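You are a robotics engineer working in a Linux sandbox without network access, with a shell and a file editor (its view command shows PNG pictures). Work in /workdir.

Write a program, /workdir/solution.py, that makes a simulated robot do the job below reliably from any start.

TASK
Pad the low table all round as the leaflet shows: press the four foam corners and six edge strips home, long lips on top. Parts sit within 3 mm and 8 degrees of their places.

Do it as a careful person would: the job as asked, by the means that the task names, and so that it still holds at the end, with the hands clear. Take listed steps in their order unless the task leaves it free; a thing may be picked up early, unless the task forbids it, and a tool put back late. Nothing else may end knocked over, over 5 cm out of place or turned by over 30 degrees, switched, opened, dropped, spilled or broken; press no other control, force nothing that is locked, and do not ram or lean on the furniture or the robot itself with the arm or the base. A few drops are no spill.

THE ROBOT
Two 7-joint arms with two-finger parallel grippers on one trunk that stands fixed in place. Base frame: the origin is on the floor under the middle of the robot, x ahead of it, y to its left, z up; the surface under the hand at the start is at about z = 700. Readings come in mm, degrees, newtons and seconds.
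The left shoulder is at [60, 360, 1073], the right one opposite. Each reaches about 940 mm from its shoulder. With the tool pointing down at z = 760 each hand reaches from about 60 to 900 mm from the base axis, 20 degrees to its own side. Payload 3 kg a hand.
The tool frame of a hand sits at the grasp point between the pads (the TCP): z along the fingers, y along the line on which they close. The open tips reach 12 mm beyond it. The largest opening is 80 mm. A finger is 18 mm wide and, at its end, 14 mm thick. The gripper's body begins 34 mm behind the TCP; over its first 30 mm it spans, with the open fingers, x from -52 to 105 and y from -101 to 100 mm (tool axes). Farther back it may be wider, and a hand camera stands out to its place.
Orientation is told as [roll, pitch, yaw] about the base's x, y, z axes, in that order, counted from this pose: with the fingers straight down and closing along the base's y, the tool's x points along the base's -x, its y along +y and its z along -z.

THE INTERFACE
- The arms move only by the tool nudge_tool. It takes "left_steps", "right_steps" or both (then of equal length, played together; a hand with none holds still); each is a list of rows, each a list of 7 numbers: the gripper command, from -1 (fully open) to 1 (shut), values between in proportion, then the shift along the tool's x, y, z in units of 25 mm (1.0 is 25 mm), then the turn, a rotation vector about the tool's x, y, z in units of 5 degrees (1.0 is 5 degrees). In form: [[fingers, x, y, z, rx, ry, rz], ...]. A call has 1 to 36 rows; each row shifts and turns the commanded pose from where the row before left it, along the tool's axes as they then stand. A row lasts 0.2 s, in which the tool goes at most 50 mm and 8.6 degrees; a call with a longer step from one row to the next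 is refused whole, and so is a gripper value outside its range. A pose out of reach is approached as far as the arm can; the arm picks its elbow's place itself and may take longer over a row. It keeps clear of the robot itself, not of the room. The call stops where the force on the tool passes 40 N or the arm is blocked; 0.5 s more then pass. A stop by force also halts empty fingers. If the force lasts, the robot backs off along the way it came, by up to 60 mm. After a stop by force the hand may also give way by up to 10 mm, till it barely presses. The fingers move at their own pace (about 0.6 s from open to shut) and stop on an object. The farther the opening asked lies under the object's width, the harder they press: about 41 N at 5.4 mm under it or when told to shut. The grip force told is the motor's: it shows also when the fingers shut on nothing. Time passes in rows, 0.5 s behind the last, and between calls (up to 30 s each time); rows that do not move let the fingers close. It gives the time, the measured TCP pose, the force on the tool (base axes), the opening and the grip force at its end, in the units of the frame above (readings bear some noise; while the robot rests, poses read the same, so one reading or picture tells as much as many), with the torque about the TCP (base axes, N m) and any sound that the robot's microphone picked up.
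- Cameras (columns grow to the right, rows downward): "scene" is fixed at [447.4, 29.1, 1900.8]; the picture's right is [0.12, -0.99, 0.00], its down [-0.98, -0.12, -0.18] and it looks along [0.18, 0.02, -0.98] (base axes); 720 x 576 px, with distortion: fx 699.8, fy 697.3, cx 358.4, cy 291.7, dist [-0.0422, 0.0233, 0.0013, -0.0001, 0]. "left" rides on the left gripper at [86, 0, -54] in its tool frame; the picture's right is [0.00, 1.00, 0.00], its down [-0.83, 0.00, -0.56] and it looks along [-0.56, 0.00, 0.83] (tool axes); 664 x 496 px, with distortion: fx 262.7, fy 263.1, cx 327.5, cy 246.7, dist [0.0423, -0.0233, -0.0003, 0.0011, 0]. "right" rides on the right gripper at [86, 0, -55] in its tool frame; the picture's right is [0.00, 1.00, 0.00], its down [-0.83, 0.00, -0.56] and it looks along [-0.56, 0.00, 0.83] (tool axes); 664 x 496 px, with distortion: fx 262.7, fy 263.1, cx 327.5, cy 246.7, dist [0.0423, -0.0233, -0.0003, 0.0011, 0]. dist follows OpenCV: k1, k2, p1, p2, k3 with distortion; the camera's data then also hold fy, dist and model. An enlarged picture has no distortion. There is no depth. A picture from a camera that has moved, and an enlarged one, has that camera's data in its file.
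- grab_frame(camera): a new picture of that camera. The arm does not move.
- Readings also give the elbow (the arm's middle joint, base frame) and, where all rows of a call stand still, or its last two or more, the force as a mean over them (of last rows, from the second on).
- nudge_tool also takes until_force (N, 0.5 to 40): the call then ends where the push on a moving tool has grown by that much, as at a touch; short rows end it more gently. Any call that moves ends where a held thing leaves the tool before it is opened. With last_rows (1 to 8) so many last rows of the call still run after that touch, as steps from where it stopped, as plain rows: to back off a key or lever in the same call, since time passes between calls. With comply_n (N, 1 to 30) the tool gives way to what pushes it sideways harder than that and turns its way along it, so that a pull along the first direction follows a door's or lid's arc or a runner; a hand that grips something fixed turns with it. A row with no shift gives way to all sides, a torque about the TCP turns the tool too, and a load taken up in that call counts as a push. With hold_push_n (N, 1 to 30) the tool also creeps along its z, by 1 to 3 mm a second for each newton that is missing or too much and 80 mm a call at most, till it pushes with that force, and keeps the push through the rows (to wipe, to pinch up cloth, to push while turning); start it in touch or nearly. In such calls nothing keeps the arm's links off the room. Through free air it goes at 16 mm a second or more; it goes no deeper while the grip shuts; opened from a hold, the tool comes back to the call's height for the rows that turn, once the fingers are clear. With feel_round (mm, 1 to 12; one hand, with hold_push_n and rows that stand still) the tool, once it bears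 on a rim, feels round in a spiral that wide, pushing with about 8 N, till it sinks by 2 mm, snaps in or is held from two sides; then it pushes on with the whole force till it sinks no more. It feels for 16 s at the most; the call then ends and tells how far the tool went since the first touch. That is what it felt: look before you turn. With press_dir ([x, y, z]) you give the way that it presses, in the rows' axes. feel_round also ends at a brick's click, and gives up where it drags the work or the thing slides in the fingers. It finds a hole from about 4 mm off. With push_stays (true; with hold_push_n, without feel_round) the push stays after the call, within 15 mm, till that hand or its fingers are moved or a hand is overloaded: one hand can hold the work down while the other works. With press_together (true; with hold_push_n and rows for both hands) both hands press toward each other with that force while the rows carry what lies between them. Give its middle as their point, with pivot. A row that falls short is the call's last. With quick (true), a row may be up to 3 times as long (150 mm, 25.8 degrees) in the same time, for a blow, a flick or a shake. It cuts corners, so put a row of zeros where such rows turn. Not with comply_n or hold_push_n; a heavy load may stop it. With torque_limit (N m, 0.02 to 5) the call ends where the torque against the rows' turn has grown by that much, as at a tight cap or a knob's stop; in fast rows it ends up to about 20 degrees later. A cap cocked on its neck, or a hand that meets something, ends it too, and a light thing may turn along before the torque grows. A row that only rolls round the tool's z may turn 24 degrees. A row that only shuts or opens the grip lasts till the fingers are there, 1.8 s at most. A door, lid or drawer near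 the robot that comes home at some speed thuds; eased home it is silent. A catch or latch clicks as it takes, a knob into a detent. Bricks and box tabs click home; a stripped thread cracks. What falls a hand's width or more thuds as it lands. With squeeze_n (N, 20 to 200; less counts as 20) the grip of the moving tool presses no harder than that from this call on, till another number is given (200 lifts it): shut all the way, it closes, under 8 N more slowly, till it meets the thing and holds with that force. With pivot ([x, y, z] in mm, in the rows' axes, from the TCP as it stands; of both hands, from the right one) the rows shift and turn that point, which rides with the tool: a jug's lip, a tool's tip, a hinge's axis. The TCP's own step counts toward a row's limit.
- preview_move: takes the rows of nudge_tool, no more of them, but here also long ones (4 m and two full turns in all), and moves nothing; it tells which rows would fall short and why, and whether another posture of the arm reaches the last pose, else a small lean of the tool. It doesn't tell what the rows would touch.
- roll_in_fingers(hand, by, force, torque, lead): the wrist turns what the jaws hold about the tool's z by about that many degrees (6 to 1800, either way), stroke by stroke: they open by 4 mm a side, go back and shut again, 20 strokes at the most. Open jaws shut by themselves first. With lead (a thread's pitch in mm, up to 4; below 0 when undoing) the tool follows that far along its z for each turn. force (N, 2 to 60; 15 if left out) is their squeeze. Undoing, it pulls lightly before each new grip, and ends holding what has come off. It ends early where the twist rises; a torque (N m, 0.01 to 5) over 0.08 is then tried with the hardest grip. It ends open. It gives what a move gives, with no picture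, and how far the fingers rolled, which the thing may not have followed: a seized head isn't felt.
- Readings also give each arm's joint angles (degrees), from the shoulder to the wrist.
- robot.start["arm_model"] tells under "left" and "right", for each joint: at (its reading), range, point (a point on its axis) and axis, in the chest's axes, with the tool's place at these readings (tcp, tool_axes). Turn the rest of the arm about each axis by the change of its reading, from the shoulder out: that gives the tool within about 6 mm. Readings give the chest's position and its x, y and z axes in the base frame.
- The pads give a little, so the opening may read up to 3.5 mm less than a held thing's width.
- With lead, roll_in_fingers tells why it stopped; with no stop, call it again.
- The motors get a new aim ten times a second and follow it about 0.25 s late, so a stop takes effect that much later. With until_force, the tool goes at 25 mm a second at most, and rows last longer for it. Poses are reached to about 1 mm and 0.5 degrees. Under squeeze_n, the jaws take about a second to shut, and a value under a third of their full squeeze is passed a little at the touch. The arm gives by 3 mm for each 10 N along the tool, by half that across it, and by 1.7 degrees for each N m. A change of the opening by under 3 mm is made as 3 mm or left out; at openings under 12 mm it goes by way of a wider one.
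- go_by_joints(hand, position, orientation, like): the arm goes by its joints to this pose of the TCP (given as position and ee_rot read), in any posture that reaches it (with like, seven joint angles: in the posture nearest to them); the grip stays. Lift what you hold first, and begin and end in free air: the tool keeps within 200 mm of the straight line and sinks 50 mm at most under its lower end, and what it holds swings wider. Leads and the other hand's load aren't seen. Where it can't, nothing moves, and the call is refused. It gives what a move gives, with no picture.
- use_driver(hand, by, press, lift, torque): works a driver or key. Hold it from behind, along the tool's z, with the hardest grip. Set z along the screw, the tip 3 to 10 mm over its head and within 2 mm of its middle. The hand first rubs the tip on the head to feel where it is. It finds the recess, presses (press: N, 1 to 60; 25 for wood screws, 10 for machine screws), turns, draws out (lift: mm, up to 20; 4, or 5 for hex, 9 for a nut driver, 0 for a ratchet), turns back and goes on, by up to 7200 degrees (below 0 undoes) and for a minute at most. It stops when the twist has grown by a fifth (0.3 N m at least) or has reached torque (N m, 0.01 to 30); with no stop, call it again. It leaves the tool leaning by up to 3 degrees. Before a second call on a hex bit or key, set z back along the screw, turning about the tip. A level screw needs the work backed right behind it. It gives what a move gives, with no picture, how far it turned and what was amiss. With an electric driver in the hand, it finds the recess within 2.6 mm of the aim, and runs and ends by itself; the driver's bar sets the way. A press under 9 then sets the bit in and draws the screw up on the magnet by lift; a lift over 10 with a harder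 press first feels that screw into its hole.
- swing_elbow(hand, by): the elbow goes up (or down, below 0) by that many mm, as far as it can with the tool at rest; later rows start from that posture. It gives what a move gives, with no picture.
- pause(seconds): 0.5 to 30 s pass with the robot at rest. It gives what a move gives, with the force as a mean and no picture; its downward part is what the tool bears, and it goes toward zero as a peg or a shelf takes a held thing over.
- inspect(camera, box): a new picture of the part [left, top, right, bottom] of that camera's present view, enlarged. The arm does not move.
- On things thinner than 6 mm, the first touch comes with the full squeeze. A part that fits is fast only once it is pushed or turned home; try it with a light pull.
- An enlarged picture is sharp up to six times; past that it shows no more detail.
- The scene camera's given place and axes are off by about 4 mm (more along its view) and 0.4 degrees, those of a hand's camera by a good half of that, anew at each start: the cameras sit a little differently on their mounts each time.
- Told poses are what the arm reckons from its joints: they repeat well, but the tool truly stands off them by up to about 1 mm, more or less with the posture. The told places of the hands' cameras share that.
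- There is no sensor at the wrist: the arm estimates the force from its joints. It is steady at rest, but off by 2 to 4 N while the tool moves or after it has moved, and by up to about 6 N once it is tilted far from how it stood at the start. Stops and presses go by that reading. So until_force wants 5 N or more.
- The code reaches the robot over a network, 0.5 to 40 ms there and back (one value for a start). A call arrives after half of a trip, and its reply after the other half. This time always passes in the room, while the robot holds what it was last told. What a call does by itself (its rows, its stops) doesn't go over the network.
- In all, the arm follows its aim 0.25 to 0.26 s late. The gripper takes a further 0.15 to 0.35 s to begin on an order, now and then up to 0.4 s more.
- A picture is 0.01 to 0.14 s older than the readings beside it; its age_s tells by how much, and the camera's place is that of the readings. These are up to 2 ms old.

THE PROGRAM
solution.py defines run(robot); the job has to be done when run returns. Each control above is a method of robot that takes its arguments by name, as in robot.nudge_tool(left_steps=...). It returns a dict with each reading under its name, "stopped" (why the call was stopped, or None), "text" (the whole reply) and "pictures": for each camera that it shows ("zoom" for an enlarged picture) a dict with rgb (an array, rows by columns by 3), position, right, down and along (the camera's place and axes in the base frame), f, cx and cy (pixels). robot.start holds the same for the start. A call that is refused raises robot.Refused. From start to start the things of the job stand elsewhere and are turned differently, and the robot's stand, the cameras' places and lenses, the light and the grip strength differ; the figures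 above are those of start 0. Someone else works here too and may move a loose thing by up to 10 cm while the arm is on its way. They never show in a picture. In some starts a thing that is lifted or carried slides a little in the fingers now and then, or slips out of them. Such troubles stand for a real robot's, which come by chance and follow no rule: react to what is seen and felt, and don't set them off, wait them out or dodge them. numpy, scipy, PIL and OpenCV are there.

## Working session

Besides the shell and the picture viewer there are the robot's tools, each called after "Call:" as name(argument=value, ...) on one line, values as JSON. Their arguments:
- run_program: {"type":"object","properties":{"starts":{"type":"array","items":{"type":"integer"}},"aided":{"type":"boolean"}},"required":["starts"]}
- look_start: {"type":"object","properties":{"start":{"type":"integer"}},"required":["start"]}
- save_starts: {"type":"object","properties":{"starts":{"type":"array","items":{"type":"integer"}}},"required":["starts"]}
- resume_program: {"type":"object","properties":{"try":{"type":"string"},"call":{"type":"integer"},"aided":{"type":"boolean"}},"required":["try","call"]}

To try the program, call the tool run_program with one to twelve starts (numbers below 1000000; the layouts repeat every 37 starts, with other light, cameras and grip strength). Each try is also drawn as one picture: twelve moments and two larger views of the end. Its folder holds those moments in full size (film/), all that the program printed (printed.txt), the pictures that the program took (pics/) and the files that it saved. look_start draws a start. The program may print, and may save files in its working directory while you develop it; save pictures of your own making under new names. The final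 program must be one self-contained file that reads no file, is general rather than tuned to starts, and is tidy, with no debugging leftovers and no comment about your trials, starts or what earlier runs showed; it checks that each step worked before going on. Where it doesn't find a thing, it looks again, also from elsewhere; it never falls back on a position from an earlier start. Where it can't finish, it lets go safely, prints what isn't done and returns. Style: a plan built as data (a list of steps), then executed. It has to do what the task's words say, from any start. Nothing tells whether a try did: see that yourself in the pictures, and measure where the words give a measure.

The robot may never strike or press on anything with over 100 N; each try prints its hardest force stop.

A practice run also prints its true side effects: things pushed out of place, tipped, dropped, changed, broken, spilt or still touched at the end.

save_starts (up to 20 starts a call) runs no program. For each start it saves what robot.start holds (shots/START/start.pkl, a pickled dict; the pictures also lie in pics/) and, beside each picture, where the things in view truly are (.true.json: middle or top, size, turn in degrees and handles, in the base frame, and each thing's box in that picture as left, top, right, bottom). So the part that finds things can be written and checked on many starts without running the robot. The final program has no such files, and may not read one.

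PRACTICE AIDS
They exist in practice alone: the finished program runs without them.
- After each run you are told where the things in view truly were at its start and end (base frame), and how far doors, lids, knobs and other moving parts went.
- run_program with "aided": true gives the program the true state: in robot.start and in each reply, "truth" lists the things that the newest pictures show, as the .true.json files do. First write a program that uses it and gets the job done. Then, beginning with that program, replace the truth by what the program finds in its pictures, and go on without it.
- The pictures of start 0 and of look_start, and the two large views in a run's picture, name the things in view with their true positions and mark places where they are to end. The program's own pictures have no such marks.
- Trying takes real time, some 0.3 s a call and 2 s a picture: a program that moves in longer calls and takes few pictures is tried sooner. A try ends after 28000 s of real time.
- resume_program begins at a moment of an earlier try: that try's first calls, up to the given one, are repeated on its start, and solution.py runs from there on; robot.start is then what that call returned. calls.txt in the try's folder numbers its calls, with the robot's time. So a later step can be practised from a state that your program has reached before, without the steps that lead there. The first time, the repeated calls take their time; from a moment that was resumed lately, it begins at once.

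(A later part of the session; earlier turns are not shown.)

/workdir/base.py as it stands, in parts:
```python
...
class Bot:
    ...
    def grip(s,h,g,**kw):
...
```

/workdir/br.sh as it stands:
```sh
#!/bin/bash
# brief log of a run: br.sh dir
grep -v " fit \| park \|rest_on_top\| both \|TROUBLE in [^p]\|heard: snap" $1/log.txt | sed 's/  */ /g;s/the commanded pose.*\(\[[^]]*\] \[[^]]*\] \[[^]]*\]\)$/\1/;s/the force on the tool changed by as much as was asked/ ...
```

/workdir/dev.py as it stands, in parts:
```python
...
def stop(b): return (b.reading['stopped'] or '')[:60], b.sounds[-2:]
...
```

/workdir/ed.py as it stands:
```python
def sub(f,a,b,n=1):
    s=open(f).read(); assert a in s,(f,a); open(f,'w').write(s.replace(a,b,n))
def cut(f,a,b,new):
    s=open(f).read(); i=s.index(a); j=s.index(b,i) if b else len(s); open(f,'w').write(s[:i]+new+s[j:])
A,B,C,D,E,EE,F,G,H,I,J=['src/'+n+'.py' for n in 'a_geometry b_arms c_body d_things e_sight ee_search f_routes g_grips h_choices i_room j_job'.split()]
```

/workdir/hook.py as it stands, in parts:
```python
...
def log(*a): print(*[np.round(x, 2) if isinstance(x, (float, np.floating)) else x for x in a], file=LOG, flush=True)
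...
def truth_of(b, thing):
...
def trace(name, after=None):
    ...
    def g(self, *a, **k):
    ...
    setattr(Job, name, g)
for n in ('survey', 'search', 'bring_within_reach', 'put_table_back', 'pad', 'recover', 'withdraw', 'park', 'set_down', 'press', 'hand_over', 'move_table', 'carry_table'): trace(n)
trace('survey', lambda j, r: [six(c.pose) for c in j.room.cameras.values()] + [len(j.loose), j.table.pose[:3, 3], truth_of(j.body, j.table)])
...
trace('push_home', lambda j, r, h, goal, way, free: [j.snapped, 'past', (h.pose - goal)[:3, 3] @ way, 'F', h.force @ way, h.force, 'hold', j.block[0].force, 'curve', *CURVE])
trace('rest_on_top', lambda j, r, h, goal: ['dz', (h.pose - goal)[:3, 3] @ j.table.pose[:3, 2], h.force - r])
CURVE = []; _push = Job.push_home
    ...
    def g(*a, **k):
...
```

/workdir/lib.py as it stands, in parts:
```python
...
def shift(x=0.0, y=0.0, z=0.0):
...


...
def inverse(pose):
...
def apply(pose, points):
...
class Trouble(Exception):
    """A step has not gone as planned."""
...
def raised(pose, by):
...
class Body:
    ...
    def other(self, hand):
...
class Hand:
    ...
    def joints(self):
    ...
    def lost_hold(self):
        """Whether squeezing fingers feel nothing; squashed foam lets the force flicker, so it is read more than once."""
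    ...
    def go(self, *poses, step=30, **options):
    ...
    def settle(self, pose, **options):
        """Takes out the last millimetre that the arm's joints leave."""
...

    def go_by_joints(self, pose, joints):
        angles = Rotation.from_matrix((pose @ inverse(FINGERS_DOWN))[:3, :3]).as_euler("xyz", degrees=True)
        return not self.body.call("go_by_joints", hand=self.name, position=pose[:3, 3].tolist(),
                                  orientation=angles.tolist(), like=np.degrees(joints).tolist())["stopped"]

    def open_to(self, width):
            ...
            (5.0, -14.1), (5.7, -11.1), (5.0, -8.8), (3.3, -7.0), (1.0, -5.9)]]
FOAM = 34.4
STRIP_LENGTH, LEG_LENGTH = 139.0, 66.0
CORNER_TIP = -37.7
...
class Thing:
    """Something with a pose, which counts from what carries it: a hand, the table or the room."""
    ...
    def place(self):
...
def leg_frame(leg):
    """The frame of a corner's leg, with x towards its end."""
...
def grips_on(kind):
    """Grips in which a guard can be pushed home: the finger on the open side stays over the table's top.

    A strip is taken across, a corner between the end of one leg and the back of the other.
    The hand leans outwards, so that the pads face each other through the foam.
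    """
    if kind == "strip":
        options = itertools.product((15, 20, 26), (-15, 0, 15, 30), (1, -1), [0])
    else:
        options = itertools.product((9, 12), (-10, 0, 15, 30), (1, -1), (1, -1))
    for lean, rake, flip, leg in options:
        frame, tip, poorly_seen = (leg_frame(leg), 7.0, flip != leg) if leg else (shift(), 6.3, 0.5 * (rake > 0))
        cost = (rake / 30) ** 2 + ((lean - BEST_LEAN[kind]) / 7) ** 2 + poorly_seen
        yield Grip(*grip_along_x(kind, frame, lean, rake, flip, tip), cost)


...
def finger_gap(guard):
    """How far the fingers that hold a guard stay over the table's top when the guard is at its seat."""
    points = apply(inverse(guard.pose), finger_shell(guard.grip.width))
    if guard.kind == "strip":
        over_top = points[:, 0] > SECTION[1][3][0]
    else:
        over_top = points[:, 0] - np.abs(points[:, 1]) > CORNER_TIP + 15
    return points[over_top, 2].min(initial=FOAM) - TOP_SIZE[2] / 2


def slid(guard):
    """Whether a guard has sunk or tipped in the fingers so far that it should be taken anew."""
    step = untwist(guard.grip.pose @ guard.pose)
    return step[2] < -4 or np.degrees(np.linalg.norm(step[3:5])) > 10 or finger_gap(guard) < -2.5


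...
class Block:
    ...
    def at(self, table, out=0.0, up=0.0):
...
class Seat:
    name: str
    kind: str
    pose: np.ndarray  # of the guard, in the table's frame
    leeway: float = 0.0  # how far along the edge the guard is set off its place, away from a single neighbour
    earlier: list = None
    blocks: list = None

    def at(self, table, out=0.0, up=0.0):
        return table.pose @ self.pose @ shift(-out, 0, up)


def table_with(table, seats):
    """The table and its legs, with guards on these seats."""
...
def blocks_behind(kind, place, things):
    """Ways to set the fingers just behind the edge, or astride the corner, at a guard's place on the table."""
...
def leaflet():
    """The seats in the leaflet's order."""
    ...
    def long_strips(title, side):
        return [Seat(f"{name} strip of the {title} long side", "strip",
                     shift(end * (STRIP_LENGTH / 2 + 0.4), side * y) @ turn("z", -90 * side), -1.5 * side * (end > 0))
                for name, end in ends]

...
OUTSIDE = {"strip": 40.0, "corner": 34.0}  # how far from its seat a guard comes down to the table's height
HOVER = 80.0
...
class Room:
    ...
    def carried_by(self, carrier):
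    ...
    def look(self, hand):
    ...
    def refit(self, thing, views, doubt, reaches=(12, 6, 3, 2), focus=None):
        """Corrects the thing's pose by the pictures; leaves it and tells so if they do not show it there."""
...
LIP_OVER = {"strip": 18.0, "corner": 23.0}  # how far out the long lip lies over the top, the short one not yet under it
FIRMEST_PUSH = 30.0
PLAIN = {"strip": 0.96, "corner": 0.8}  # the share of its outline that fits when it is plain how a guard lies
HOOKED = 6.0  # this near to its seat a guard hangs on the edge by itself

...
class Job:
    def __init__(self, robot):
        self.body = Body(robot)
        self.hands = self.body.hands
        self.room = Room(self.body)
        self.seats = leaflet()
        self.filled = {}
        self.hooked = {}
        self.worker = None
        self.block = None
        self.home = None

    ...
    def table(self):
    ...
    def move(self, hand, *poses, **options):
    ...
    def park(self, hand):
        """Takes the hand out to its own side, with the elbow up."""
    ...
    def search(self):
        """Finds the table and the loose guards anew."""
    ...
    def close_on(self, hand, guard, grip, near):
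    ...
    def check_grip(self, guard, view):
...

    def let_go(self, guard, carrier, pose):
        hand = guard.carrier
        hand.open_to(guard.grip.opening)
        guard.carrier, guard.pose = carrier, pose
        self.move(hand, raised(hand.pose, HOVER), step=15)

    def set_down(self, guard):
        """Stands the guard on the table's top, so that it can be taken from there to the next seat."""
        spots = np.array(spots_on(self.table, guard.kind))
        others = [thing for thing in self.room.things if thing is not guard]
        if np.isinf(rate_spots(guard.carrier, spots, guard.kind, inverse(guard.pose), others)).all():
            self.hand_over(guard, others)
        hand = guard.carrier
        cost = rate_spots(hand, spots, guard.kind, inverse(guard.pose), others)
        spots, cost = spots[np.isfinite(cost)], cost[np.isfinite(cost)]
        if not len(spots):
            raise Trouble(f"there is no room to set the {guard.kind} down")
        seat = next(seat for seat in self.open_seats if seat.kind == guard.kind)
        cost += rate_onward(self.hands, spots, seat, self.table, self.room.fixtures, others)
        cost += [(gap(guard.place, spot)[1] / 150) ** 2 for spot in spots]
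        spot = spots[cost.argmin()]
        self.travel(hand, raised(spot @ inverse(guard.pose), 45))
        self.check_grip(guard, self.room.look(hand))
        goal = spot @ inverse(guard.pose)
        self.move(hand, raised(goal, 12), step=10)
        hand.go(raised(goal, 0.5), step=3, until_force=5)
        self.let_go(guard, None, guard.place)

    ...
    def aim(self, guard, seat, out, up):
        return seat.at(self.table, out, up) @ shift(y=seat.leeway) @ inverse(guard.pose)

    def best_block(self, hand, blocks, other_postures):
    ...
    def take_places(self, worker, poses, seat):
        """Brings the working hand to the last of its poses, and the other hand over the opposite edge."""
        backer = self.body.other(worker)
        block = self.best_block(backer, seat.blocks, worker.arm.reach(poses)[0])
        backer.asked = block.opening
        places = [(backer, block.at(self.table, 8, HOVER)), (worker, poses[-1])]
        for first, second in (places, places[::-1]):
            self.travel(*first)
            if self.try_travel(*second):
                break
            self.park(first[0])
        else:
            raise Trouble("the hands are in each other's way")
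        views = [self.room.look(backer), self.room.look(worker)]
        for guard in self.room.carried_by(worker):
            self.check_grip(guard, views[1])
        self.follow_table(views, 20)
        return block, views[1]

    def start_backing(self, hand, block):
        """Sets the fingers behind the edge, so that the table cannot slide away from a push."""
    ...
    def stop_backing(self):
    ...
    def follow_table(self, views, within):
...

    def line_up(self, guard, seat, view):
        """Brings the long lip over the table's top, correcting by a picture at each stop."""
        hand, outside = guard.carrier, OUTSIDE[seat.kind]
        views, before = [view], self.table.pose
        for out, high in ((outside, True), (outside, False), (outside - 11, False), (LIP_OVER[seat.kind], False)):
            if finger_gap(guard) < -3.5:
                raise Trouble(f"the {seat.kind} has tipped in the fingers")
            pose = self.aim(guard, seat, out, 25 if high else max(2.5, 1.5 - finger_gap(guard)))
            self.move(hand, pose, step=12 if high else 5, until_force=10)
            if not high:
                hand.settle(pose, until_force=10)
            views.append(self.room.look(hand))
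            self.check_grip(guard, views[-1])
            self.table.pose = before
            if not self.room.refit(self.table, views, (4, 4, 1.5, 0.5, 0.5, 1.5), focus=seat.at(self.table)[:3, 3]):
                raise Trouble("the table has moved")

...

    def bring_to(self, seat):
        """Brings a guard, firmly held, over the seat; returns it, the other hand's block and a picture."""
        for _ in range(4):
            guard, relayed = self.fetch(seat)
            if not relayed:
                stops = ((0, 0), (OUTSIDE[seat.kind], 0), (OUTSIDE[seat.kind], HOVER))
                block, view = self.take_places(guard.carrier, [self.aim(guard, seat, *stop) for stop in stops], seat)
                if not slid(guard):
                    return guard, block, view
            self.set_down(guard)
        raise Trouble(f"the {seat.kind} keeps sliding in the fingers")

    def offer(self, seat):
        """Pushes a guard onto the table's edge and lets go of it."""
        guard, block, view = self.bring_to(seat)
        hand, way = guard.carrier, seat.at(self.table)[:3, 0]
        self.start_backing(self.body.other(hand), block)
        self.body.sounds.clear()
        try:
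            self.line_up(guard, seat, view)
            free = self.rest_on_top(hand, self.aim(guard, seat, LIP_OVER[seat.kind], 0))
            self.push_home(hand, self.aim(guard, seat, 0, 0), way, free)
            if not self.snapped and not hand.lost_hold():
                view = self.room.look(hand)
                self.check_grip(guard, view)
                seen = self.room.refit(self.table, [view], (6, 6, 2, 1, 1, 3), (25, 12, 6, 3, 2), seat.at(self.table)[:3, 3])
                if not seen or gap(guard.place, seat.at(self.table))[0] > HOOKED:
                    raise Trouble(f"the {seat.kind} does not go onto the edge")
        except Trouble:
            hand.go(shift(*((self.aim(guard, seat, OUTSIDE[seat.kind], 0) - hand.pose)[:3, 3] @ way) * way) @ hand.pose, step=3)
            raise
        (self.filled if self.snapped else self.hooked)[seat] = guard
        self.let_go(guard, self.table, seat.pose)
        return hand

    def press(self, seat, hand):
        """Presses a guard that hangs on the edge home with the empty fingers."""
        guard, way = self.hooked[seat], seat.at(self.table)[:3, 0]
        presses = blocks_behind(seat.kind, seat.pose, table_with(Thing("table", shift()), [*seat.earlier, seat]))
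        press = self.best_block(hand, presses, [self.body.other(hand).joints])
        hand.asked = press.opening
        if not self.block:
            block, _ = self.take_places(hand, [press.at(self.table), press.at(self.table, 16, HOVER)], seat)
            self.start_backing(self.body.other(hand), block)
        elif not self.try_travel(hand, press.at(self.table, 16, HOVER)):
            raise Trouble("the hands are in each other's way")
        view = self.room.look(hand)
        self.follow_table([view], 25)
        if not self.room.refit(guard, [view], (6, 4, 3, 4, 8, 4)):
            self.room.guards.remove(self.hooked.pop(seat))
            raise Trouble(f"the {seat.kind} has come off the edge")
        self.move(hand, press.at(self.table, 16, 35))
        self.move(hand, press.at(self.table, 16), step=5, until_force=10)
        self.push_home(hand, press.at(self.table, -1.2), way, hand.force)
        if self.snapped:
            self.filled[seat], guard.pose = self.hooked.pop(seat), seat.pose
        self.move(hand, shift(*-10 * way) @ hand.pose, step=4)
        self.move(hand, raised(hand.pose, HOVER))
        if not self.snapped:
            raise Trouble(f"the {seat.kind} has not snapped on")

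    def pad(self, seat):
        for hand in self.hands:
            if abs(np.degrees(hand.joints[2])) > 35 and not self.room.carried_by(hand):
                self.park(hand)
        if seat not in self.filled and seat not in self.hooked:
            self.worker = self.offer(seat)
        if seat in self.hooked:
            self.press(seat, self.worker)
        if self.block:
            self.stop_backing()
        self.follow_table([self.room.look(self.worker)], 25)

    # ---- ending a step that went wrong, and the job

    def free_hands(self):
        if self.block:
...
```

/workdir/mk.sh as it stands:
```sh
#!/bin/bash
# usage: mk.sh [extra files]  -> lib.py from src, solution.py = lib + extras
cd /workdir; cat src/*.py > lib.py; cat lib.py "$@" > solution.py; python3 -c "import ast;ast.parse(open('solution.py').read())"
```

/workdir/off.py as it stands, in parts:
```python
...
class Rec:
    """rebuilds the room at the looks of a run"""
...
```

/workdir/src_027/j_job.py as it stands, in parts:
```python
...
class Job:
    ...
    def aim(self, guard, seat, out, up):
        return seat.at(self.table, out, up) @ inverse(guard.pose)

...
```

```bash
cd /workdir; awk '/#1(2[5-9]|[3-6][0-9]) /' runs/035_start4/log.txt | sed 's/  */ /g' | cut -c1-260 | head -40
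```

```text
 #126 fit corner right ok 1.00 114 moved [ 0.5 0.4 -0.1 0. -0.3 -0.1] err [-1.8 -0.8 0.4] dyaw 0.7 tilt 2.8/92 open 67.1 19.4N gap 1.3
 #126 fit table None ok 0.79 249 moved [ 0.5 -0.6 -0.1 0.5 -0. -0.2] err [-0.2 -0.5 -0.7] dyaw -0.6 tilt 2.5/3 
 #129 rest_on_top dz -1.19 [-0.4 -2.6 5.7]
 #130 stopped in row 5 (right hand): the force on the tool changed by as much as was asked; the commanded pose now l [] [1.0, 0.1, 1.4] [-0.1, 1.7, 1.1]
 #142 stopped in row 2 (right hand): the force on the tool passed its limit at 40 N (the readings are from after the [] [0.2, 0.2, 0.3] [-0.3, 0.4, 0.0]
 #144 ['heard: snap'] [0.0, -0.2, 0.4] [-3.3, -1.8, 2.5]
 #144 push_home True past 0.27 F -3.22 [-3.3 -1.8 2.5] hold [ 0. -0.2 0.4] curve -19:-1 -18:1 -16:-0 -15:4 -14:1 -11:3 -10:5 -9:2 -8:1 -6:1 -4:3 -3:3 -2:1 -1:3 0:4
 #149 fit table None ok 0.95 185 moved [ 0.1 0.5 0.6 0.2 -0.3 0. ] err [-1.1 -1.5 -0.1] dyaw -0.6 tilt 2.8/3 
#149 t=216 pad one strip of the first long side
#149 t=216 park right
 #151 by joints [-14.4 -5.2 -1.2 123.4 -0.3 61.7 -80.5] 223.5
 #151 choose right [ 660.8 -305.4 734.7] grip 13 
 #154 examine True err [ 0.9 -0.3 2.6] dyaw 0.1 tilt 0.5/90 0.98 0.82 0.74 0.85 0.82 0.82 0.82 0.81
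 #156 fit strip None ok 1.00 240 moved [ 0.1 0.1 0.4 0.5 -0.2 0. ] err [ 1.1 -0.2 3.1] dyaw 0.1 tilt 0.3/90 
```

```bash
cd /workdir; W=200 ./br.sh runs/035_start4 | head -50; ls runs/035_start4 | head; grep -n "" runs/035_start4/calls.txt | sed -n '138,146p' | cut -c1-220
```

```text
#0 t=0 survey
 #10 survey [ 0.2 -2.6 -1.4 -0.1 -0.1 -0.2] [ 1.5 0.7 0.4 -0.1 0.2 -0.1] 10 [541.7 28.6 847.9] err [-0.6 0.1 0.8] dyaw -0.4 tilt 3.2/3
#10 t=22 bring_within_reach
#10 t=22 move_table 
#10 t=22 carry_table 
#24 t=66 pad one corner first long side
 #24 choose right [ 568.7 -257.5 732.2] grip 7 
 #27 examine True err [-2. -2.3 0.1] dyaw 0.7 tilt 1.1/90 0.95 0.0 0.06 0.49
 #42 take_places block 2 err [1. 0.7 1.6] dyaw -0.3 tilt 3.7/3
 #79 push_home True past 7.5 F -8.02 [ 7.1 -3.4 4.3] hold [-10.1 1.7 1.4] curve -13:6 -11:5 -10:6 -10:8 -9:9 -8:10/-0.3 -7:11/-0.3 -6:12/-0.2 -5:12/-0.3 -3:10/-0.3 -2:12/-0.3 -2:14/-0.4 1:13/-0.0 3:12
#84 t=140 pad the other corner first long side
 #84 choose right [ 567.7 -354.8 734.4] grip 4 
 #87 examine True err [-1.1 -0.9 1.4] dyaw -0.4 tilt 0.9/90 1.0 0.01 0.06 0.72
 #104 take_places block 4 err [-0.7 -0.5 -0.7] dyaw -0.4 tilt 2.5/3
 #130 stopped in row 5 (right hand): touch; [] [1.0, 0.1, 1.4] [-0.1, 1.7, 1.1]
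 #142 stopped in row 2 (right hand): the force on the tool passed its limit at 40 N (the readings are from after the [] [0.2, 0.2, 0.3] [-0.3, 0.4, 0.0]
 #144 push_home True past 0.27 F -3.22 [-3.3 -1.8 2.5] hold [ 0. -0.2 0.4] curve -19:-1 -18:1 -16:-0 -15:4 -14:1 -11:3 -10:5 -9:2 -8:1 -6:1 -4:3 -3:3 -2:1 -1:3 0:4
#149 t=216 pad one strip first long side
 #151 by joints [-14.4 -5.2 -1.2 123.4 -0.3 61.7 -80.5] 223.5
 #151 choose right [ 660.8 -305.4 734.7] grip 13 
 #154 examine True err [ 0.9 -0.3 2.6] dyaw 0.1 tilt 0.5/90 0.98 0.82 0.74 0.85 0.82 0.82 0.82 0.81
 #170 take_places block 2 err [1. 0.6 0.8] dyaw -0.4 tilt 3.0/3
#170 t=255 set_down 
 #176 choose right [468.5 13.6 867.6] grip 11 
 TROUBLE in pad the strip is not where it was
#182 t=279 recover
#182 t=279 search
#186 t=290 pad one strip first long side
 #186 choose right [ 732.3 -305.4 734.8] grip 11 
 #189 examine True err [1.1 0.4 3.3] dyaw 0.0 tilt 0.2/90 0.99 0.84 0.83 0.87 0.77 0.81 0.84 0.8
 #205 take_places block 2 err [1.4 0.8 0.6] dyaw -0.5 tilt 2.9/3
 #239 push_home True past 0.44 F -5.94 [ 4.4 -5.1 4.4] hold [ 1. -1. 0.2] curve -10:5 -9:5 -7:4 -6:4 -5:5 -3:4 -1:5 -0:5 0:7
#244 t=361 pad the other strip first long side
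 #244 choose right [ 805. -305.4 733.6] grip 11 
 #247 examine True err [1.2 0.1 2.7] dyaw 0.1 tilt 0.2/90 1.0 0.83 0.65 0.85 0.8 0.82 0.82 0.83
 #263 take_places block 2 err [-0.3 1.5 0.7] dyaw -0.2 tilt 3.2/3
 #282 stopped in row 6 (right hand): touch; [] [1.3, 0.3, 0.9] [0.4, -1.5, 4.1]
 #303 push_home True past 5.78 F -7.58 [ 1.9 -7.3 9.6] hold [-1.4 9.6 3.5] curve -13:1 -13:3 -13:6 -12:6 -10:7 -9:5 -7:6 -6:6 -4:7 -3:8 -1:8 -0:10/0.1 1:10/-0.0 1:11/-0.0 2:12/0.0 3:13/0.0 4:14/-0.0 5
#308 t=435 pad one corner second long side
 #309 choose left [565.8 398.5 732.7] grip 4 
 #312 examine True err [-0.5 -1.3 0.1] dyaw -0.4 tilt 0.8/90 0.98 0.0 0.04 0.71
 #328 take_places block 2 err [-1. 0.3 0.9] dyaw -0.2 tilt 3.2/3
 #357 push_home True past -1.1 F -6.38 [5.8 3.7 4.6] hold [-0.2 0. 0.6] curve -11:5 -9:6 -7:5 -6:5 -4:4 -3:5 -2:7 -1:8
#362 t=501 pad the other corner second long side
 #363 choose left [568. 304. 729.2] grip 3 
 #366 examine True err [-2. -1.3 -0.9] dyaw 0.6 tilt 1.0/90 0.93 0.0 0.04 0.6
 #384 take_places block 5 err [ 1.8 -0.2 -0. ] dyaw -0.2 tilt 3.0/3
 #413 stopped in row 2 (left hand): touch; [] [2.0, -1.6, 2.8] [0.1, 1.8, 1.7]
 #444 push_home False past 9.06 F -5.01 [-7.6 -1.7 12. ] hold [14.1 -4.8 1.7] curve -20:-1 -20:2 -19:4 -17:5 -17:3 -15:6 -14:4 -13:6 -11:6 -10:7 -10:9 -9:10/-0.2 -8:12/-0.3 -7:14/-0.3 -6:16/-0.2 -5:17
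 #446 stopped in row 6 (right hand): the held thing left the tool; [] [1.2, -1.3, 1.5] [1.7, -1.1, 0.5]
calls.txt
film
film.png
log.txt
pics
printed.txt
rec.pkl
solution.py
138:138 205.2 s nudge_tool
139:139 206.2 s nudge_tool
140:140 207.1 s nudge_tool
141:141 208.0 s nudge_tool
142:142 209.2 s nudge_tool
143:143 210.1 s nudge_tool
144:144 211.1 s nudge_tool
145:145 212.6 s nudge_tool
146:146 214.3 s nudge_tool
```

```bash
cd /workdir; grep -n "#44[0-9] \|#45[0-9] \|#46[0-9] " runs/035_start4/log.txt | sed 's/  */ /g' | cut -c1-420 | head -20; tail -15 runs/035_start4/printed.txt | cut -c1-300
```

```text
159: #444 push_home False past 9.06 F -5.01 [-7.6 -1.7 12. ] hold [14.1 -4.8 1.7] curve -20:-1 -20:2 -19:4 -17:5 -17:3 -15:6 -14:4 -13:6 -11:6 -10:7 -10:9 -9:10/-0.2 -8:12/-0.3 -7:14/-0.3 -6:16/-0.2 -5:17/-0.3 -3:18/-0.4 -3:20/-0.3 -1:23/-0.3 -1:23/-0.4 0:23/-0.5 2:22/-0.6 5:18/-0.5 6:16/-0.5 8:16/-0.4 9:16/-0.3 10:21/-0.2 10:24/-0.2 11:27/-0.1 12:30/-0.1 10:9/0.0 9:7
160: #445 fit corner left ok 0.95 94 moved [-0.3 -0.4 -0.5 0.7 -0.6 -0.3] err [-0.1 0.2 0.3] dyaw 0.4 tilt 3.9/93 open 65.5 20.6N gap -0.7
161: #445 fit table None FAIL 0.50 14 moved [0. 0. 0. 0. 0. 0.] err [-5.2 9.7 0.7] dyaw 0.2 tilt 3.0/3 
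162: #446 stopped in row 6 (right hand): the held thing left the tool; the commanded pose is now the measured one [] [1.2, -1.3, 1.5] [1.7, -1.1, 0.5]
164:#447 t=593 recover
165:#449 t=596 set_down 
166:#449 t=596 park right
167: #452 fit corner left ok 0.73 72 moved [-0.6 -1.7 -2.7 -8.8 9.5 -0.5] err [ 0.6 -0.3 0.3] dyaw -0.2 tilt 11.4/82 open 65.5 21.4N gap 2.3
168:#456 t=609 search
169: #460 fit table None FAIL 0.04 17 moved [0. 0. 0. 0. 0. 0.] err [-274.1 -37.2 6.3] dyaw -42.8 tilt 3.0/0 
170: #460 fit table None ok 0.87 377 moved [ 0.7 -6.3 7.4 -0.4 -0.1 -0.2] err [ 0.6 -0.9 -0.4] dyaw 0.1 tilt 0.4/0 
171: #460 fit strip None ok 0.69 20 moved [ 0.6 1.7 0.3 -0.1 -0. 1.6] err [-0.6 -5.7 0.4] dyaw -0.5 tilt 0.2/90 
172: #460 fit strip None ok 1.00 32 moved [ 0.1 0.2 0. 0. -0. 0.1] err [-0.7 0.2 -0.6] dyaw 0.3 tilt 0.2/90 
173: #460 fit strip None ok 1.00 52 moved [-0. 0.4 -0.1 -0. -0. -0. ] err [-1. 0.3 1.3] dyaw 0.2 tilt 1.9/90 
174: #460 fit corner None FAIL 0.36 30 moved [0. 0. 0. 0. 0. 0.] err [ 7.2 4.4 20.4] dyaw 1.0 tilt 3.8/90 
175: #460 fit strip None FAIL 0.00 0 moved [0. 0. 0. 0. 0. 0.] err [ -5.7 326.3 3.5] dyaw -42.8 tilt 61.1/152 
176: #464 fit table None ok 0.81 586 moved [ 0.4 -0.4 -0.8 -0.3 0.2 -0.1] err [ 0.8 -1.6 -1.2] dyaw -0.1 tilt 0.6/0 
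177: #464 fit strip None ok 0.97 62 moved [ 0.8 6.2 -1.2 -0.1 -0. 0.1] err [ 0.3 0.4 -0.8] dyaw -0.4 tilt 0.3/90 
178: #464 fit strip None ok 1.00 95 moved [ 0.5 0.2 -0.7 -0.1 0. -0.3] err [-0.2 0.4 -1.4] dyaw 0.0 tilt 0.1/90 
179: #464 fit strip None ok 1.00 107 moved [ 0.7 0.1 -2.7 -0.1 -0. -0.2] err [-0.4 0.4 -1.5] dyaw 0.0 tilt 2.0/90 
press on one strip of the first long side: the strip is not where it was
press on the other corner of the second long side: the corner does not go onto the edge
press on the other corner of the second long side: the left hand has no free way
press on the other corner of the second long side: the left hand has no free way
press on the other corner of the second long side: the left hand has no free way
press on the other corner of the second long side: the left hand has no free way
Not done: press on the other corner of the second long side; press on the strip of one short side; press on the strip of the other short side; press on one strip of the second long side; press on the other strip of the second long side; put the table back; take the hands away
```

```bash
cd /workdir; cat off.py | head -50; cat > t39.py <<'E'
from off import *
np.set_printoptions(precision=1,suppress=True,linewidth=200)
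R=Rec('runs/035_start4')
for n in sorted(R.R):
    if 380<n<480:
        tr=R.R[n]['reading']['truth']
        c=[t for t in tr if 'foam' in t['name'] and 'corner' in t['name'] and t['centre'][2]>800]
        P=np.array([t['centre'] for t in c])
        print(n,[ (t['name'][-3:],t['tilt']) for t in c], np.round(cdist(P,P)[np.triu_indices(len(P),1)],1) if len(P)>1 else '')
E
python3 t39.py | cut -c1-200
```

```text
"""offline helpers"""
import json
import glob, pickle
from lib import *
from tools import sheet, load
exec(open('dev.py').read())
class FakeRobot:
    def __init__(s, start): s.start = start
def views_of(run, start=36):
    S = pickle.load(open(f'{run}/shots.pkl', 'rb'))
    files = [f for f in sorted(glob.glob(f'{run}/pics/*.png')) if 'zoom' not in f][3:]
    b = Body(FakeRobot(pickle.load(open(f'shots/{start}/start.pkl', 'rb'))))
    cams = {n: Camera() for n in ('left', 'right', 'scene')}
    for s, f in zip(S, files):
        b.reading = s['reading']; owner = {h.name: h for h in b.hands}.get(s['cam'])
        s['view'] = View(load(f), cams[s['cam']], b.hands, owner); s['hand'] = owner
    return S, b, cams
def overlay(view, things, scale=2, robot=False, box=None):
    im = cv2.resize(np.clip(view.rgb[:, :, ::-1] * 1.3, 0, 255).astype('u1'), None, fx=scale, fy=scale, interpolation=cv2.INTER_CUBIC)
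    if robot:
        g = np.mgrid[0:view.size[1], 0:view.size[0]][::-1].reshape(2, -1).T
        m = np.isfinite(view.robot_depth(view.rays(g))).reshape(view.size[::-1]).astype('u1')
        cv2.drawContours(im, [c * scale for c in cv2.findContours(m, cv2.RETR_LIST, cv2.CHAIN_APPROX_NONE)[0]], -1, (255, 255, 0), 1)
    for t in things:
        if not t.colour: continue
        pts, across = view.outline(t, things)
        if not len(pts): continue
        px = view.pixels(apply(view.frame_of(t), pts)); off, found = view.find_edges(px, across, t.colour, 3)
        for p, o, f in zip(px, off, found):
            cv2.circle(im, tuple(((p + .5) * scale * 16 - 8).astype(int)), 20, (0, 255, 0) if f and abs(o) < 1.2 else (0, 160, 255) if f else (0, 0, 255), -1, cv2.LINE_AA, 4)
    if box: im = im[box[1] * scale:box[3] * scale, box[0] * scale:box[2] * scale]
    return im
def show6(p): 
    t = untwist(p); return np.r_[t[:3], np.degrees(t[3:])]
def layout(s):
    T={}
    for f in glob.glob(f'shots/{s}/pics/*.true.json'):
        for t in json.load(open(f))['things']: T[(t['name'],tuple(t['centre']))]=t
    T=list(T.values()); tt=near(T,'table',[600,0])
    st=np.array([t['centre'] for t in T if 'strip' in t['name']]); x0=st[:,0].min(); yl=st[:,1].max()
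    G=[Thing('strip',shift(x0+72*k,y,732)) for k in range(3) for y in (yl,yl-670)]
    G+=[Thing('corner',shift(x0-94,yl+dy,732)@turn('z',135)) for dy in (-60,34,-621,-719)]
    return Thing('table',true_table(tt)),G,Body(FakeRobot(pickle.load(open(f'shots/{s}/start.pkl','rb'))))
class Rec:
    """rebuilds the room at the looks of a run"""
    def __init__(s, run):
        s.run=run; s.R={r['n']:r for r in pickle.load(open(f'{run}/rec.pkl','rb'))}
        s.b=Body(FakeRobot(next(iter(s.R.values()))['reading'])); s.room=Room(s.b); s.H={h.name:h for h in s.b.hands}
        s.F=dict(zip(s.R,sorted([f for f in glob.glob(f'{run}/pics/*.png') if 'zoom' not in f and not f.split('/')[-1].startswith('000')],key=lambda f:int(f.split('/')[-1].split('_')[0]))[-len(s.R):]))
    def view(s,n):
383 [('ece', 94), ('ece', 88), ('ece', 92), ('ece', 88)] [459.6 260.9 389.4 360.6 219.5 421.9]
384 [('ece', 94), ('ece', 88), ('ece', 92), ('ece', 88)] [459.6 260.9 389.4 360.6 219.5 421.9]
392 [('ece', 94), ('ece', 88), ('ece', 92), ('ece', 88)] [451.4 244.8 381.1 360.6 219.5 421.9]
398 [('ece', 95), ('ece', 88), ('ece', 92), ('ece', 88)] [451.3 242.6 381.6 360.6 219.5 421.9]
404 [('ece', 93), ('ece', 88), ('ece', 92), ('ece', 88)] [442.5 236.4 374.5 360.6 219.5 421.9]
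410 [('ece', 92), ('ece', 88), ('ece', 92), ('ece', 88)] [443.1 235.7 375.6 360.6 219.5 421.9]
445 [('ece', 93), ('ece', 88), ('ece', 92), ('ece', 88)] [422.4 222.7 359.6 360.3 219.8 422.6]
452 [('ece', 82), ('ece', 98), ('ece', 82), ('ece', 98)] [424.2 222.4 360.8 360.  219.4 421.3]
459 [('ece', 90), ('ece', 90), ('ece', 90), ('ece', 90)] [424.2 221.3 362.  360.8 219.7 422.5]
460 [('ece', 90), ('ece', 90), ('ece', 90), ('ece', 90)] [424.2 221.3 362.  360.8 219.7 422.5]
463 [('ece', 90), ('ece', 90), ('ece', 90), ('ece', 90)] [424.2 221.3 362.  360.8 219.7 422.5]
464 [('ece', 90), ('ece', 90), ('ece', 90), ('ece', 90)] [424.2 221.3 362.  360.8 219.7 422.5]
473 [('ece', 90), ('ece', 90), ('ece', 90), ('ece', 90)] [424.2 221.3 362.  360.8 219.7 422.5]
474 [('ece', 90), ('ece', 90), ('ece', 90), ('ece', 90)] [424.2 221.3 362.  360.8 219.7 422.5]
479 [('ece', 90), ('ece', 90), ('ece', 90), ('ece', 90)] [424.2 221.3 362.  360.8 219.7 422.5]
```

```bash
cd /workdir; cat > t40.py <<'E'
import re,glob,sys,numpy as np
rows=[]
for d in sorted(glob.glob(f'runs/{sys.argv[1]}_start*')):
    kind=None; rest=None; g=None
    for l in open(d+'/log.txt'):
        m=re.search(r't=\d+ pad .*?(corner|strip)',l)
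        if m: kind=m.group(1)
        m=re.search(r'gap (-?[\d.]+)',l)
        if m: g=float(m.group(1))
        m=re.search(r'rest_on_top dz (-?[\d.]+) \[(.*)\]',l)
        if m: rest=float(m.group(1)),float(m.group(2).split()[2])
        m=re.search(r'#(\d+) push_home (\w+).*curve (.*)',l)
        if m and rest:
            pk=max([int(re.split('[:/]',x)[1]) for x in m.group(3).split()]+[0])
            rows.append((kind,rest[0],rest[1],g,m.group(2)[0],pk,d[14:],m.group(1))); rest=None
for k in ('corner','strip'):
    print(k); 
    print(' | '.join(f'{r[1]:.1f} {r[2]:.0f}N g{r[3]:.0f} {r[4]}{r[5]}' for r in sorted([r for r in rows if r[0]==k],key=lambda r:r[1])))
E
python3 t40.py 035
```

```text
corner
-4.3 1N g1 T6 | -3.5 1N g-0 T6 | -3.3 1N g1 T5 | -2.5 3N g-2 F30 | -2.5 3N g1 T5 | -2.5 4N g1 T9 | -2.4 2N g1 T6 | -2.0 5N g1 T5 | -1.7 2N g1 T8 | -1.7 2N g-1 T19 | -1.4 5N g-1 T19 | -1.3 2N g0 T5 | -1.3 2N g-0 T8 | -1.2 3N g2 T6 | -1.2 6N g1 T5 | -1.2 3N g-0 T4 | -1.1 2N g1 T8 | -1.1 2N g-0 T6 | -1.1 5N g0 T13 | -1.1 2N g0 T5 | -1.0 2N g1 T7 | -0.9 4N g0 T10 | -0.9 3N g0 T6 | -0.7 2N g-0 T3 | -0.7 2N g2 T7 | -0.7 4N g-0 T16 | -0.6 2N g2 T4 | -0.6 3N g-1 T23 | -0.5 3N g0 F27 | -0.5 4N g-0 T5 | -0.3 3N g-2 T24 | -0.3 3N g1 T13 | -0.2 3N g-1 T8 | -0.2 2N g2 T16 | -0.2 2N g-0 T8 | -0.2 2N g1 T5 | -0.1 4N g-1 T15 | 0.1 2N g-0 T6 | 0.4 4N g-1 F30 | 0.7 2N g-1 T14 | 0.9 2N g-2 T16 | 0.9 2N g-1 F30 | 0.9 3N g-0 T23 | 0.9 2N g-1 T21 | 1.0 2N g0 T14 | 1.1 2N g-0 T21 | 1.8 4N g-1 F31
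strip
-4.0 4N g1 F28 | -3.9 -0N g4 T16 | -2.6 2N g-1 F26 | -2.5 2N g2 T7 | -2.5 2N g4 T5 | -2.4 3N g2 F31 | -2.3 2N g2 T8 | -2.2 2N g3 T7 | -2.1 1N g-0 T4 | -2.0 4N g1 T8 | -1.9 2N g1 T6 | -1.9 2N g4 T20 | -1.9 5N g2 F31 | -1.8 3N g2 T19 | -1.6 3N g1 F26 | -1.5 3N g2 T8 | -1.5 4N g0 T2 | -1.4 2N g2 T7 | -1.4 3N g1 T3 | -1.3 3N g1 T11 | -1.3 2N g2 T5 | -1.2 4N g1 F30 | -1.2 2N g1 F32 | -1.2 2N g1 T9 | -1.1 2N g1 T6 | -1.0 3N g1 T6 | -0.9 2N g-0 T5 | -0.9 2N g2 T6 | -0.9 3N g-1 F33 | -0.9 5N g1 T15 | -0.9 3N g2 T7 | -0.9 4N g3 T5 | -0.8 3N g1 T28 | -0.8 2N g2 T6 | -0.7 2N g-0 T7 | -0.7 3N g-0 T7 | -0.6 2N g2 T5 | -0.6 6N g2 T11 | -0.6 3N g0 T4 | -0.5 2N g-1 F30 | -0.5 3N g0 T6 | -0.5 3N g1 T5 | -0.5 2N g3 T4 | -0.4 2N g-1 F31 | -0.1 3N g-1 T5 | -0.1 3N g-1 T3 | -0.1 3N g-0 T5 | -0.1 2N g1 T5 | -0.1 2N g0 T2 | -0.1 5N g-0 T5 | 0.0 2N g0 T7 | 0.1 4N g-1 T5 | 0.2 3N g1 T9 | 0.6 4N g2 T2 | 0.6 5N g-2 F30 | 0.7 2N g-1 T4 | 0.8 4N g-1 T8 | 1.1 5N g-1 T12 | 1.1 3N g-2 F31 | 1.2 3N g-1 T4 | 1.3 5N g2 T27 | 1.6 3N g-1 F32
```

```bash
cd /workdir; cat > e10.py <<'E'
from ed import *
sub(J,'''HOOKED = 6.0  # this near to its seat a guard hangs on the edge by itself''','''HOOKED = 8.0  # this near to its seat a guard hangs on the edge by itself''')
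sub(J,'''        self.hooked = {}
''','''        self.hooked = {}
        self.vain_presses = 0
''')
cut(J,'    def let_go(self','    def set_down','''    def let_go(self, guard, carrier, pose, wider=0):
        hand = guard.carrier
        hand.open_to(guard.grip.opening + wider)
        guard.carrier, guard.pose = carrier, pose
        clear = hand.pose @ shift(z=-20)
        self.move(hand, clear, raised(clear, HOVER - 20), step=10)

''')
sub(J,'''        hand.go(raised(goal, 0.5), step=3, until_force=5)
        self.let_go(guard, None, guard.place)''','''        hand.go(raised(goal, -5), step=2, until_force=6)
        self.let_go(guard, None, spot, wider=12)''')
sub(J,'''seat.at(self.table, out, up) @ shift(y=seat.leeway) @ inverse(guard.pose)''','''seat.at(self.table, out, up) @ inverse(guard.pose)''')
sub(J,'''        views = [self.room.look(backer), self.room.look(worker)]
        for guard in self.room.carried_by(worker):
            self.check_grip(guard, views[1])
        self.follow_table(views, 20)
        return block, views[1]
''','''        return block, self.look_with_both(worker, 20)

    def look_with_both(self, worker, within):
        """Finds the table and what the working hand holds; returns that hand's picture."""
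        views = [self.room.look(self.body.other(worker)), self.room.look(worker)]
        for guard in self.room.carried_by(worker):
            self.check_grip(guard, views[1])
        self.follow_table(views, within)
        return views[1]
''')
cut(J,'    def line_up(self','    def bring_to','''    def look_at_seat(self, guard, seat, views):
        """Adds a picture to those taken on the way to the seat, and corrects the grip and the table's pose."""
        views.append(self.room.look(guard.carrier))
        self.check_grip(guard, views[-1])
        if not self.room.refit(self.table, views, (4, 4, 1.5, 0.5, 0.5, 1.5), focus=seat.at(self.table)[:3, 3]):
            raise Trouble("the table has moved")

    def line_up(self, guard, seat, view):
        """Brings the long lip over the table's top, correcting by a picture at each stop."""
        hand, outside, views = guard.carrier, OUTSIDE[seat.kind], [view]
        for out, high in ((outside, True), (outside, False), (outside - 11, False), (LIP_OVER[seat.kind], False)):
            if finger_gap(guard) < -3.5:
                raise Trouble(f"the {seat.kind} has tipped in the fingers")
            pose = self.aim(guard, seat, out, 25 if high else max(2.5, 1.5 - finger_gap(guard)))
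            self.move(hand, pose, step=12 if high else 5, until_force=10)
            if not high:
                hand.settle(pose, until_force=10)
            self.look_at_seat(guard, seat, views)

    def rest_on_top(self, hand, goal):
        """Lowers the long lip until it bears lightly on the table's top."""
        free, up = hand.force, self.table.pose[:3, 2]
        hand.go(goal, step=1, until_force=10)
        for _ in range(5):
            if (hand.force - free) @ up > 4.5:
                break
            hand.go(shift(*-up) @ hand.pose)
        hand.go(shift(*0.3 * max((hand.force - free) @ up - 3.5, 0) * up) @ hand.pose)
        return free

    def push_home(self, hand, goal, way, free):
        """Pushes to the goal and on, until a snap is heard or the push is firm."""
        hand.go(shift(*((goal - hand.pose)[:3, 3] @ way - 9) * way) @ hand.pose, step=1.5, until_force=12)
        for _ in range(32):
            far = (hand.pose - goal)[:3, 3] @ way > 18
            if self.snapped or far or hand.lost_hold() or (free - hand.force) @ way > FIRMEST_PUSH:
                break
            hand.go(shift(*1.5 * way) @ hand.pose, step=0.8)
        hand.give_way(free)

    @property
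    def snapped(self):
        """Whether a guard has been heard to snap on, and not to pop off again."""
        return "snap" in next((sound for sound in self.body.sounds[::-1] if "snap" in sound or "pop" in sound), "")

''')
cut(J,'    def offer(self','    def press(self','''    def push_on(self, guard, seat, view, aside):
        hand, (way, along) = guard.carrier, seat.at(self.table)[:3, :2].T
        self.line_up(guard, seat, view)
        free = self.rest_on_top(hand, shift(*aside * along) @ self.aim(guard, seat, LIP_OVER[seat.kind], 0))
        self.push_home(hand, self.aim(guard, seat, 0, 0), way, free)

    def depth_left(self, guard, seat):
        """How far the guard still has to go onto the edge, or inf if it is beside or over its seat."""
        x, y, z = apply(inverse(seat.at(self.table)), guard.place[:3, 3])
        return -x if np.hypot(y, z) < HOOKED else np.inf

    def draw_back(self, guard, seat):
        """Draws the guard off the edge; returns a picture taken from there."""
        hand, way = guard.carrier, seat.at(self.table)[:3, 0]
        hand.go(shift(*((self.aim(guard, seat, OUTSIDE[seat.kind], 0) - hand.pose)[:3, 3] @ way) * way) @ hand.pose, step=3)
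        return self.look_with_both(hand, 80)

    def offer(self, seat):
        """Pushes a guard onto the table's edge and lets go of it."""
        guard, block, view = self.bring_to(seat)
        hand, aside = guard.carrier, 0.0
        self.body.sounds.clear()
        for _ in range(3):
            self.start_backing(self.body.other(hand), block)
            try:
                self.push_on(guard, seat, view, aside)
            except Trouble as trouble:
                print(f"{seat.name}: {trouble}")
            if self.snapped or hand.lost_hold():
                break
            self.stop_backing()
            self.look_with_both(hand, 80)
            left = self.depth_left(guard, seat)
            if left < 3 and seat.neighbour:
                aside += 2 * seat.neighbour
            elif left < HOOKED:
                break
            view = self.draw_back(guard, seat)
            if self.depth_left(guard, seat) < HOOKED:
                break
            if slid(guard):
                raise Trouble(f"the {seat.kind} has slid in the fingers")
        else:
            raise Trouble(f"the {seat.kind} does not go onto the edge")
        self.hooked[seat], self.worker, self.vain_presses = guard, hand, 0
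        self.let_go(guard, self.table, inverse(self.table.pose) @ guard.place)
        self.note_snap(seat)

    def note_snap(self, seat):
        if self.snapped:
            self.filled[seat] = self.hooked.pop(seat)
            self.filled[seat].pose = seat.pose

    def find_hooked(self, seat, view):
        if not self.room.refit(self.hooked[seat], [view], (6, 4, 3, 4, 8, 4)):
            self.room.guards.remove(self.hooked.pop(seat))
            raise Trouble(f"the {seat.kind} has come off the edge")

''')
cut(J,'    def press(self','    # ---- ending a step','''    def press(self, seat, hand):
        """Presses a guard that hangs on the edge home with the empty fingers."""
        presses = blocks_behind(seat.kind, seat.pose, table_with(Thing("table", shift()), [*seat.earlier, seat]))
        if self.block:
            self.stop_backing()
        press = self.best_block(hand, presses, [self.body.other(hand).joints])
        hand.asked = press.opening
        block, view = self.take_places(hand, [press.at(self.table), press.at(self.table, 20, HOVER)], seat)
        self.find_hooked(seat, view)
        self.start_backing(self.body.other(hand), block)
        self.move(hand, press.at(self.table, 20, 35))
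        self.move(hand, press.at(self.table, 20), step=5, until_force=10)
        way = seat.at(self.table)[:3, 0]
        self.push_home(hand, press.at(self.table, -1.2), way, hand.force)
        self.note_snap(seat)
        self.move(hand, shift(*-10 * way) @ hand.pose, step=4)
        self.move(hand, raised(hand.pose, HOVER))
        if seat in self.hooked:
            self.vain_presses += 1
            raise Trouble(f"the {seat.kind} has not snapped on")

    def take_off(self, seat, hand):
        """Takes back a guard that hangs on the edge but does not snap on, and stands it on the table's top."""
        guard = self.hooked[seat]
        hand.asked = guard.grip.opening
        self.take_places(hand, [guard.place @ guard.grip.pose, raised(guard.place @ guard.grip.pose, HOVER)], seat)
        self.move(hand, raised(guard.place @ guard.grip.pose, 40))
        self.find_hooked(seat, self.room.look(hand))
        self.close_on(hand, guard, guard.grip, raised(guard.place @ guard.grip.pose, 22))
        guard.carrier, guard.pose = hand, inverse(self.hooked.pop(seat).grip.pose)
        self.draw_back(guard, seat)
        if self.depth_left(guard, seat) < HOOKED:
            self.hooked[seat], self.vain_presses = guard, 0
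            self.let_go(guard, self.table, inverse(self.table.pose) @ guard.place)
        else:
            self.set_down(guard)

    def pad(self, seat):
        for hand in self.hands:
            if abs(np.degrees(hand.joints[2])) > 35 and not self.room.carried_by(hand):
                self.park(hand)
        if seat in self.hooked and self.vain_presses:
            self.take_off(seat, self.worker)
        if seat not in self.filled and seat not in self.hooked:
            self.offer(seat)
        if seat in self.hooked:
            self.press(seat, self.worker)
        if self.block:
            self.stop_backing()
        self.look_with_both(self.worker, 40)

''')
sub(C,'''    def go_by_joints(self''','''    def give_way(self, free):
        """Yields until the force is about that of the free hand, so that nothing jumps when it is let go."""
        for _ in range(7):
            if np.linalg.norm(self.force - free) < 4.5:
                break
            self.go(shift(*0.25 * (self.force - free)) @ self.pose, step=2)

    def go_by_joints(self''')
sub(G,'''    leeway: float = 0.0  # how far along the edge the guard is set off its place, away from a single neighbour''','''    neighbour: int = 0  # on which side along the guard's y it has its only neighbour, if it has just one''')
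sub(G,'-1.5 * side * (end > 0))','side * (end > 0))')
sub(G,'(leg_frame(leg), 7.0, flip != leg) if leg else (shift(), 6.3, 0.5','(leg_frame(leg), 8.3, flip != leg) if leg else (shift(), 7.0, 0.5')
sub(G,'step[2] < -4 or','step[2] < -6 or')
sub(G,'SECTION[1][3][0]','SLOT_END')
sub(D,'FOAM = 34.4\n','FOAM, SLOT_END = 34.4, -6.5\n')
E
python3 e10.py; grep -n "'press'" hook.py; sed -i "s/'set_down', 'press',/'set_down', 'press', 'take_off', 'draw_back',/" hook.py; sed -i "s/^trace('rest_on_top'/trace('depth_left', lambda j, r, g, s: [apply(inverse(s.at(j.table)), g.place[:3, 3]), truth_of(j.body, j.table)])\ntrace('push_on', lambda j, r, g, s, v, a: ['aside', a])\ntrace('rest_on_top'/" hook.py; ./mk.sh hook.py; python3 - <<'E'
from lib import *
for s in leaflet():
    if s.neighbour: print(s.name, s.neighbour, s.pose[:3,3], s.pose[:3,1]*s.neighbour)
E
```

```text
55:for n in ('survey', 'search', 'bring_within_reach', 'put_table_back', 'pad', 'recover', 'withdraw', 'park', 'set_down', 'press', 'hand_over', 'move_table', 'carry_table'): trace(n)
one strip of the first long side -1 [  69.9  -119.25    0.  ] [ 1.00000000e+00 -2.22044605e-16 -0.00000000e+00]
one strip of the second long side 1 [ 69.9  119.25   0.  ] [1.00000000e+00 2.22044605e-16 0.00000000e+00]
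```

```bash
cd /workdir; cat > e11.py <<'E'
from ed import *
cut(J,'    def depth_left','    def draw_back','''    def off_seat(self, guard, seat):
        return apply(inverse(seat.at(self.table)), guard.place[:3, 3])

    def hangs(self, guard, seat):
        return np.linalg.norm(self.off_seat(guard, seat)) < HOOKED

''')
sub(J,'''            left = self.depth_left(guard, seat)
            if left < 3 and seat.neighbour:
                aside += 2 * seat.neighbour
            elif left < HOOKED:
                break
            view = self.draw_back(guard, seat)
            if self.depth_left(guard, seat) < HOOKED:
                break
''','''            depth, along, _ = self.off_seat(guard, seat)
            if seat.neighbour and depth > -3:
                aside += seat.neighbour * np.clip(-seat.neighbour * along, 2, 5)
            elif self.hangs(guard, seat):
                break
            elif seat.kind == "strip":
                aside -= np.clip(along, -4, 4)
            view = self.draw_back(guard, seat)
            if self.hangs(guard, seat):
                break
''')
sub(J,"if self.depth_left(guard, seat) < HOOKED:","if self.hangs(guard, seat):")
sub('hook.py',"trace('depth_left', lambda j, r, g, s: [apply(inverse(s.at(j.table)), g.place[:3, 3]), truth_of(j.body, j.table)])","trace('off_seat', lambda j, r, g, s: [r, truth_of(j.body, j.table)])")
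E
python3 e11.py; W=150 ./br.sh runs/035_start36 | sed -n '14,30p'; W=150 ./br.sh runs/035_start16 | sed -n '10,24p'; cat x7.py
```

```text
 #108 take_places block 2 err [ 1.6 -0.9 0.7] dyaw 0.4 tilt 7.2/6
 #145 stopped in row 2 (left hand): the held thing left the tool; [] [0.9, 0.0, 0.5] [2.1, 1.1, -1.5]
 #163 push_home True past 8.74 F -10.18 [ 5.2 -8.7 4.5] hold [-3.5 9.6 2.8] curve -12:5 -11:6 -10:8 -9:8 -8:9 -7:11/-0.1 -7:11/-0.1 -6:12/-0.1 -6:-1 -
#168 t=233 pad one strip first long side
 #168 choose left [855.2 413.3 733.2] grip 2 
 #173 examine True err [ 0. -0.6 0.5] dyaw -0.2 tilt 0.7/90 1.0 0.86 0.78 0.88 0.84 0.83 0.81 0.83
 #195 take_places block 31 err [ 1.2 -0.8 -0.5] dyaw 0.2 tilt 6.0/6
 #247 push_home False past 6.9 F -9.22 [8.9 3.2 4. ] hold [-10.8 0.5 2.3] curve -9:1 -9:4 -7:3 -6:3 -6:5 -4:3 -2:5 -1:5 0:4 1:6 2:9 2:10/0.2 4:11/0.3 
#250 t=346 press one strip first long side left
 #278 push_home False past 8.59 F -8.48 [8.3 0.9 2.2] hold [-11. -1.2 1.8] curve -9:1 -8:-0 -7:1 -5:-0 -4:-0 -2:0 -1:-0 0:1 2:1 3:0 3:3 4:6 5:8 6:8 6:
 TROUBLE in press the strip has not snapped on
 TROUBLE in pad the strip has not snapped on
#280 t=378 recover
#282 t=380 search
#287 t=396 pad one strip first long side
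#287 t=396 press one strip first long side left
 #291 take_places block 12 err [-1.3 -4.2 -0.7] dyaw 0.0 tilt 6.2/5
 #81 push_home True past -0.37 F -4.68 [ 2.4 -4.2 6. ] hold [-0.2 1.5 0.8] curve -12:4 -10:4 -9:4 -6:1 -4:0 -3:1 -2:2 -1:3 -0:5
#86 t=143 pad the other corner first long side
 #86 choose right [ 566. -304.9 734.3] grip 4 
 #89 examine True err [0. 0.5 0.4] dyaw -0.5 tilt 0.5/90 0.96 0.01 0.05 0.57
 #107 take_places block 4 err [ 0.7 -0.3 2.8] dyaw -0.5 tilt 3.0/3
 #134 stopped in row 10 (right hand): touch; [] [-0.3, 0.2, 0.8] [0.4, 1.7, 0.6]
 #154 push_home True past 9.81 F -8.2 [-9.2 -3.7 10.1] hold [12.8 10.4 0.8] curve -10:-1 -10:4 -10:5 -8:11/0.2 -7:9 -6:11/-0.0 -5:12/0.2 -4:13/0.2 -3:
 #155 stopped in row 1 (right hand): the force on the tool passed its limit at 40 N (the readings are from after the ['heard: pop'] [-0.8, -0.2, 0.5] 
 TROUBLE in pad the table is not where it was
#159 t=230 recover
#159 t=230 search
#163 t=241 pad the other corner first long side
 #165 by joints [-14. -5.4 -1.6 123.5 0. 61.7 -80.7] 247.4
#166 t=247 pad one strip first long side
 #166 choose right [ 658.9 -256. 734.7] grip 10 


def test(job):
    b = job.body; h = job.hands[1]
    def show(what):
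        log(what, b.reading['time'], h.pose[:3, 3], h.force, h.read('ft_torque'), h.opening, h.read('gripper_force'), job.hands[0].force, b.reading['stopped'],
            [(t['centre'], t['yaw'], t['tilt']) for t in b.reading.get('truth', []) if t['centre'][0] < 450 and 'corner' in t['name']])
    show('start')
    b.wait(1.0); show('wait'); job.room.look(h); show('look')
    for w in (50, 58, 62, 66, 70, 75, 80):
        h.open_to(w); show(f'open {w}')
    log(b.reading['text'])
```

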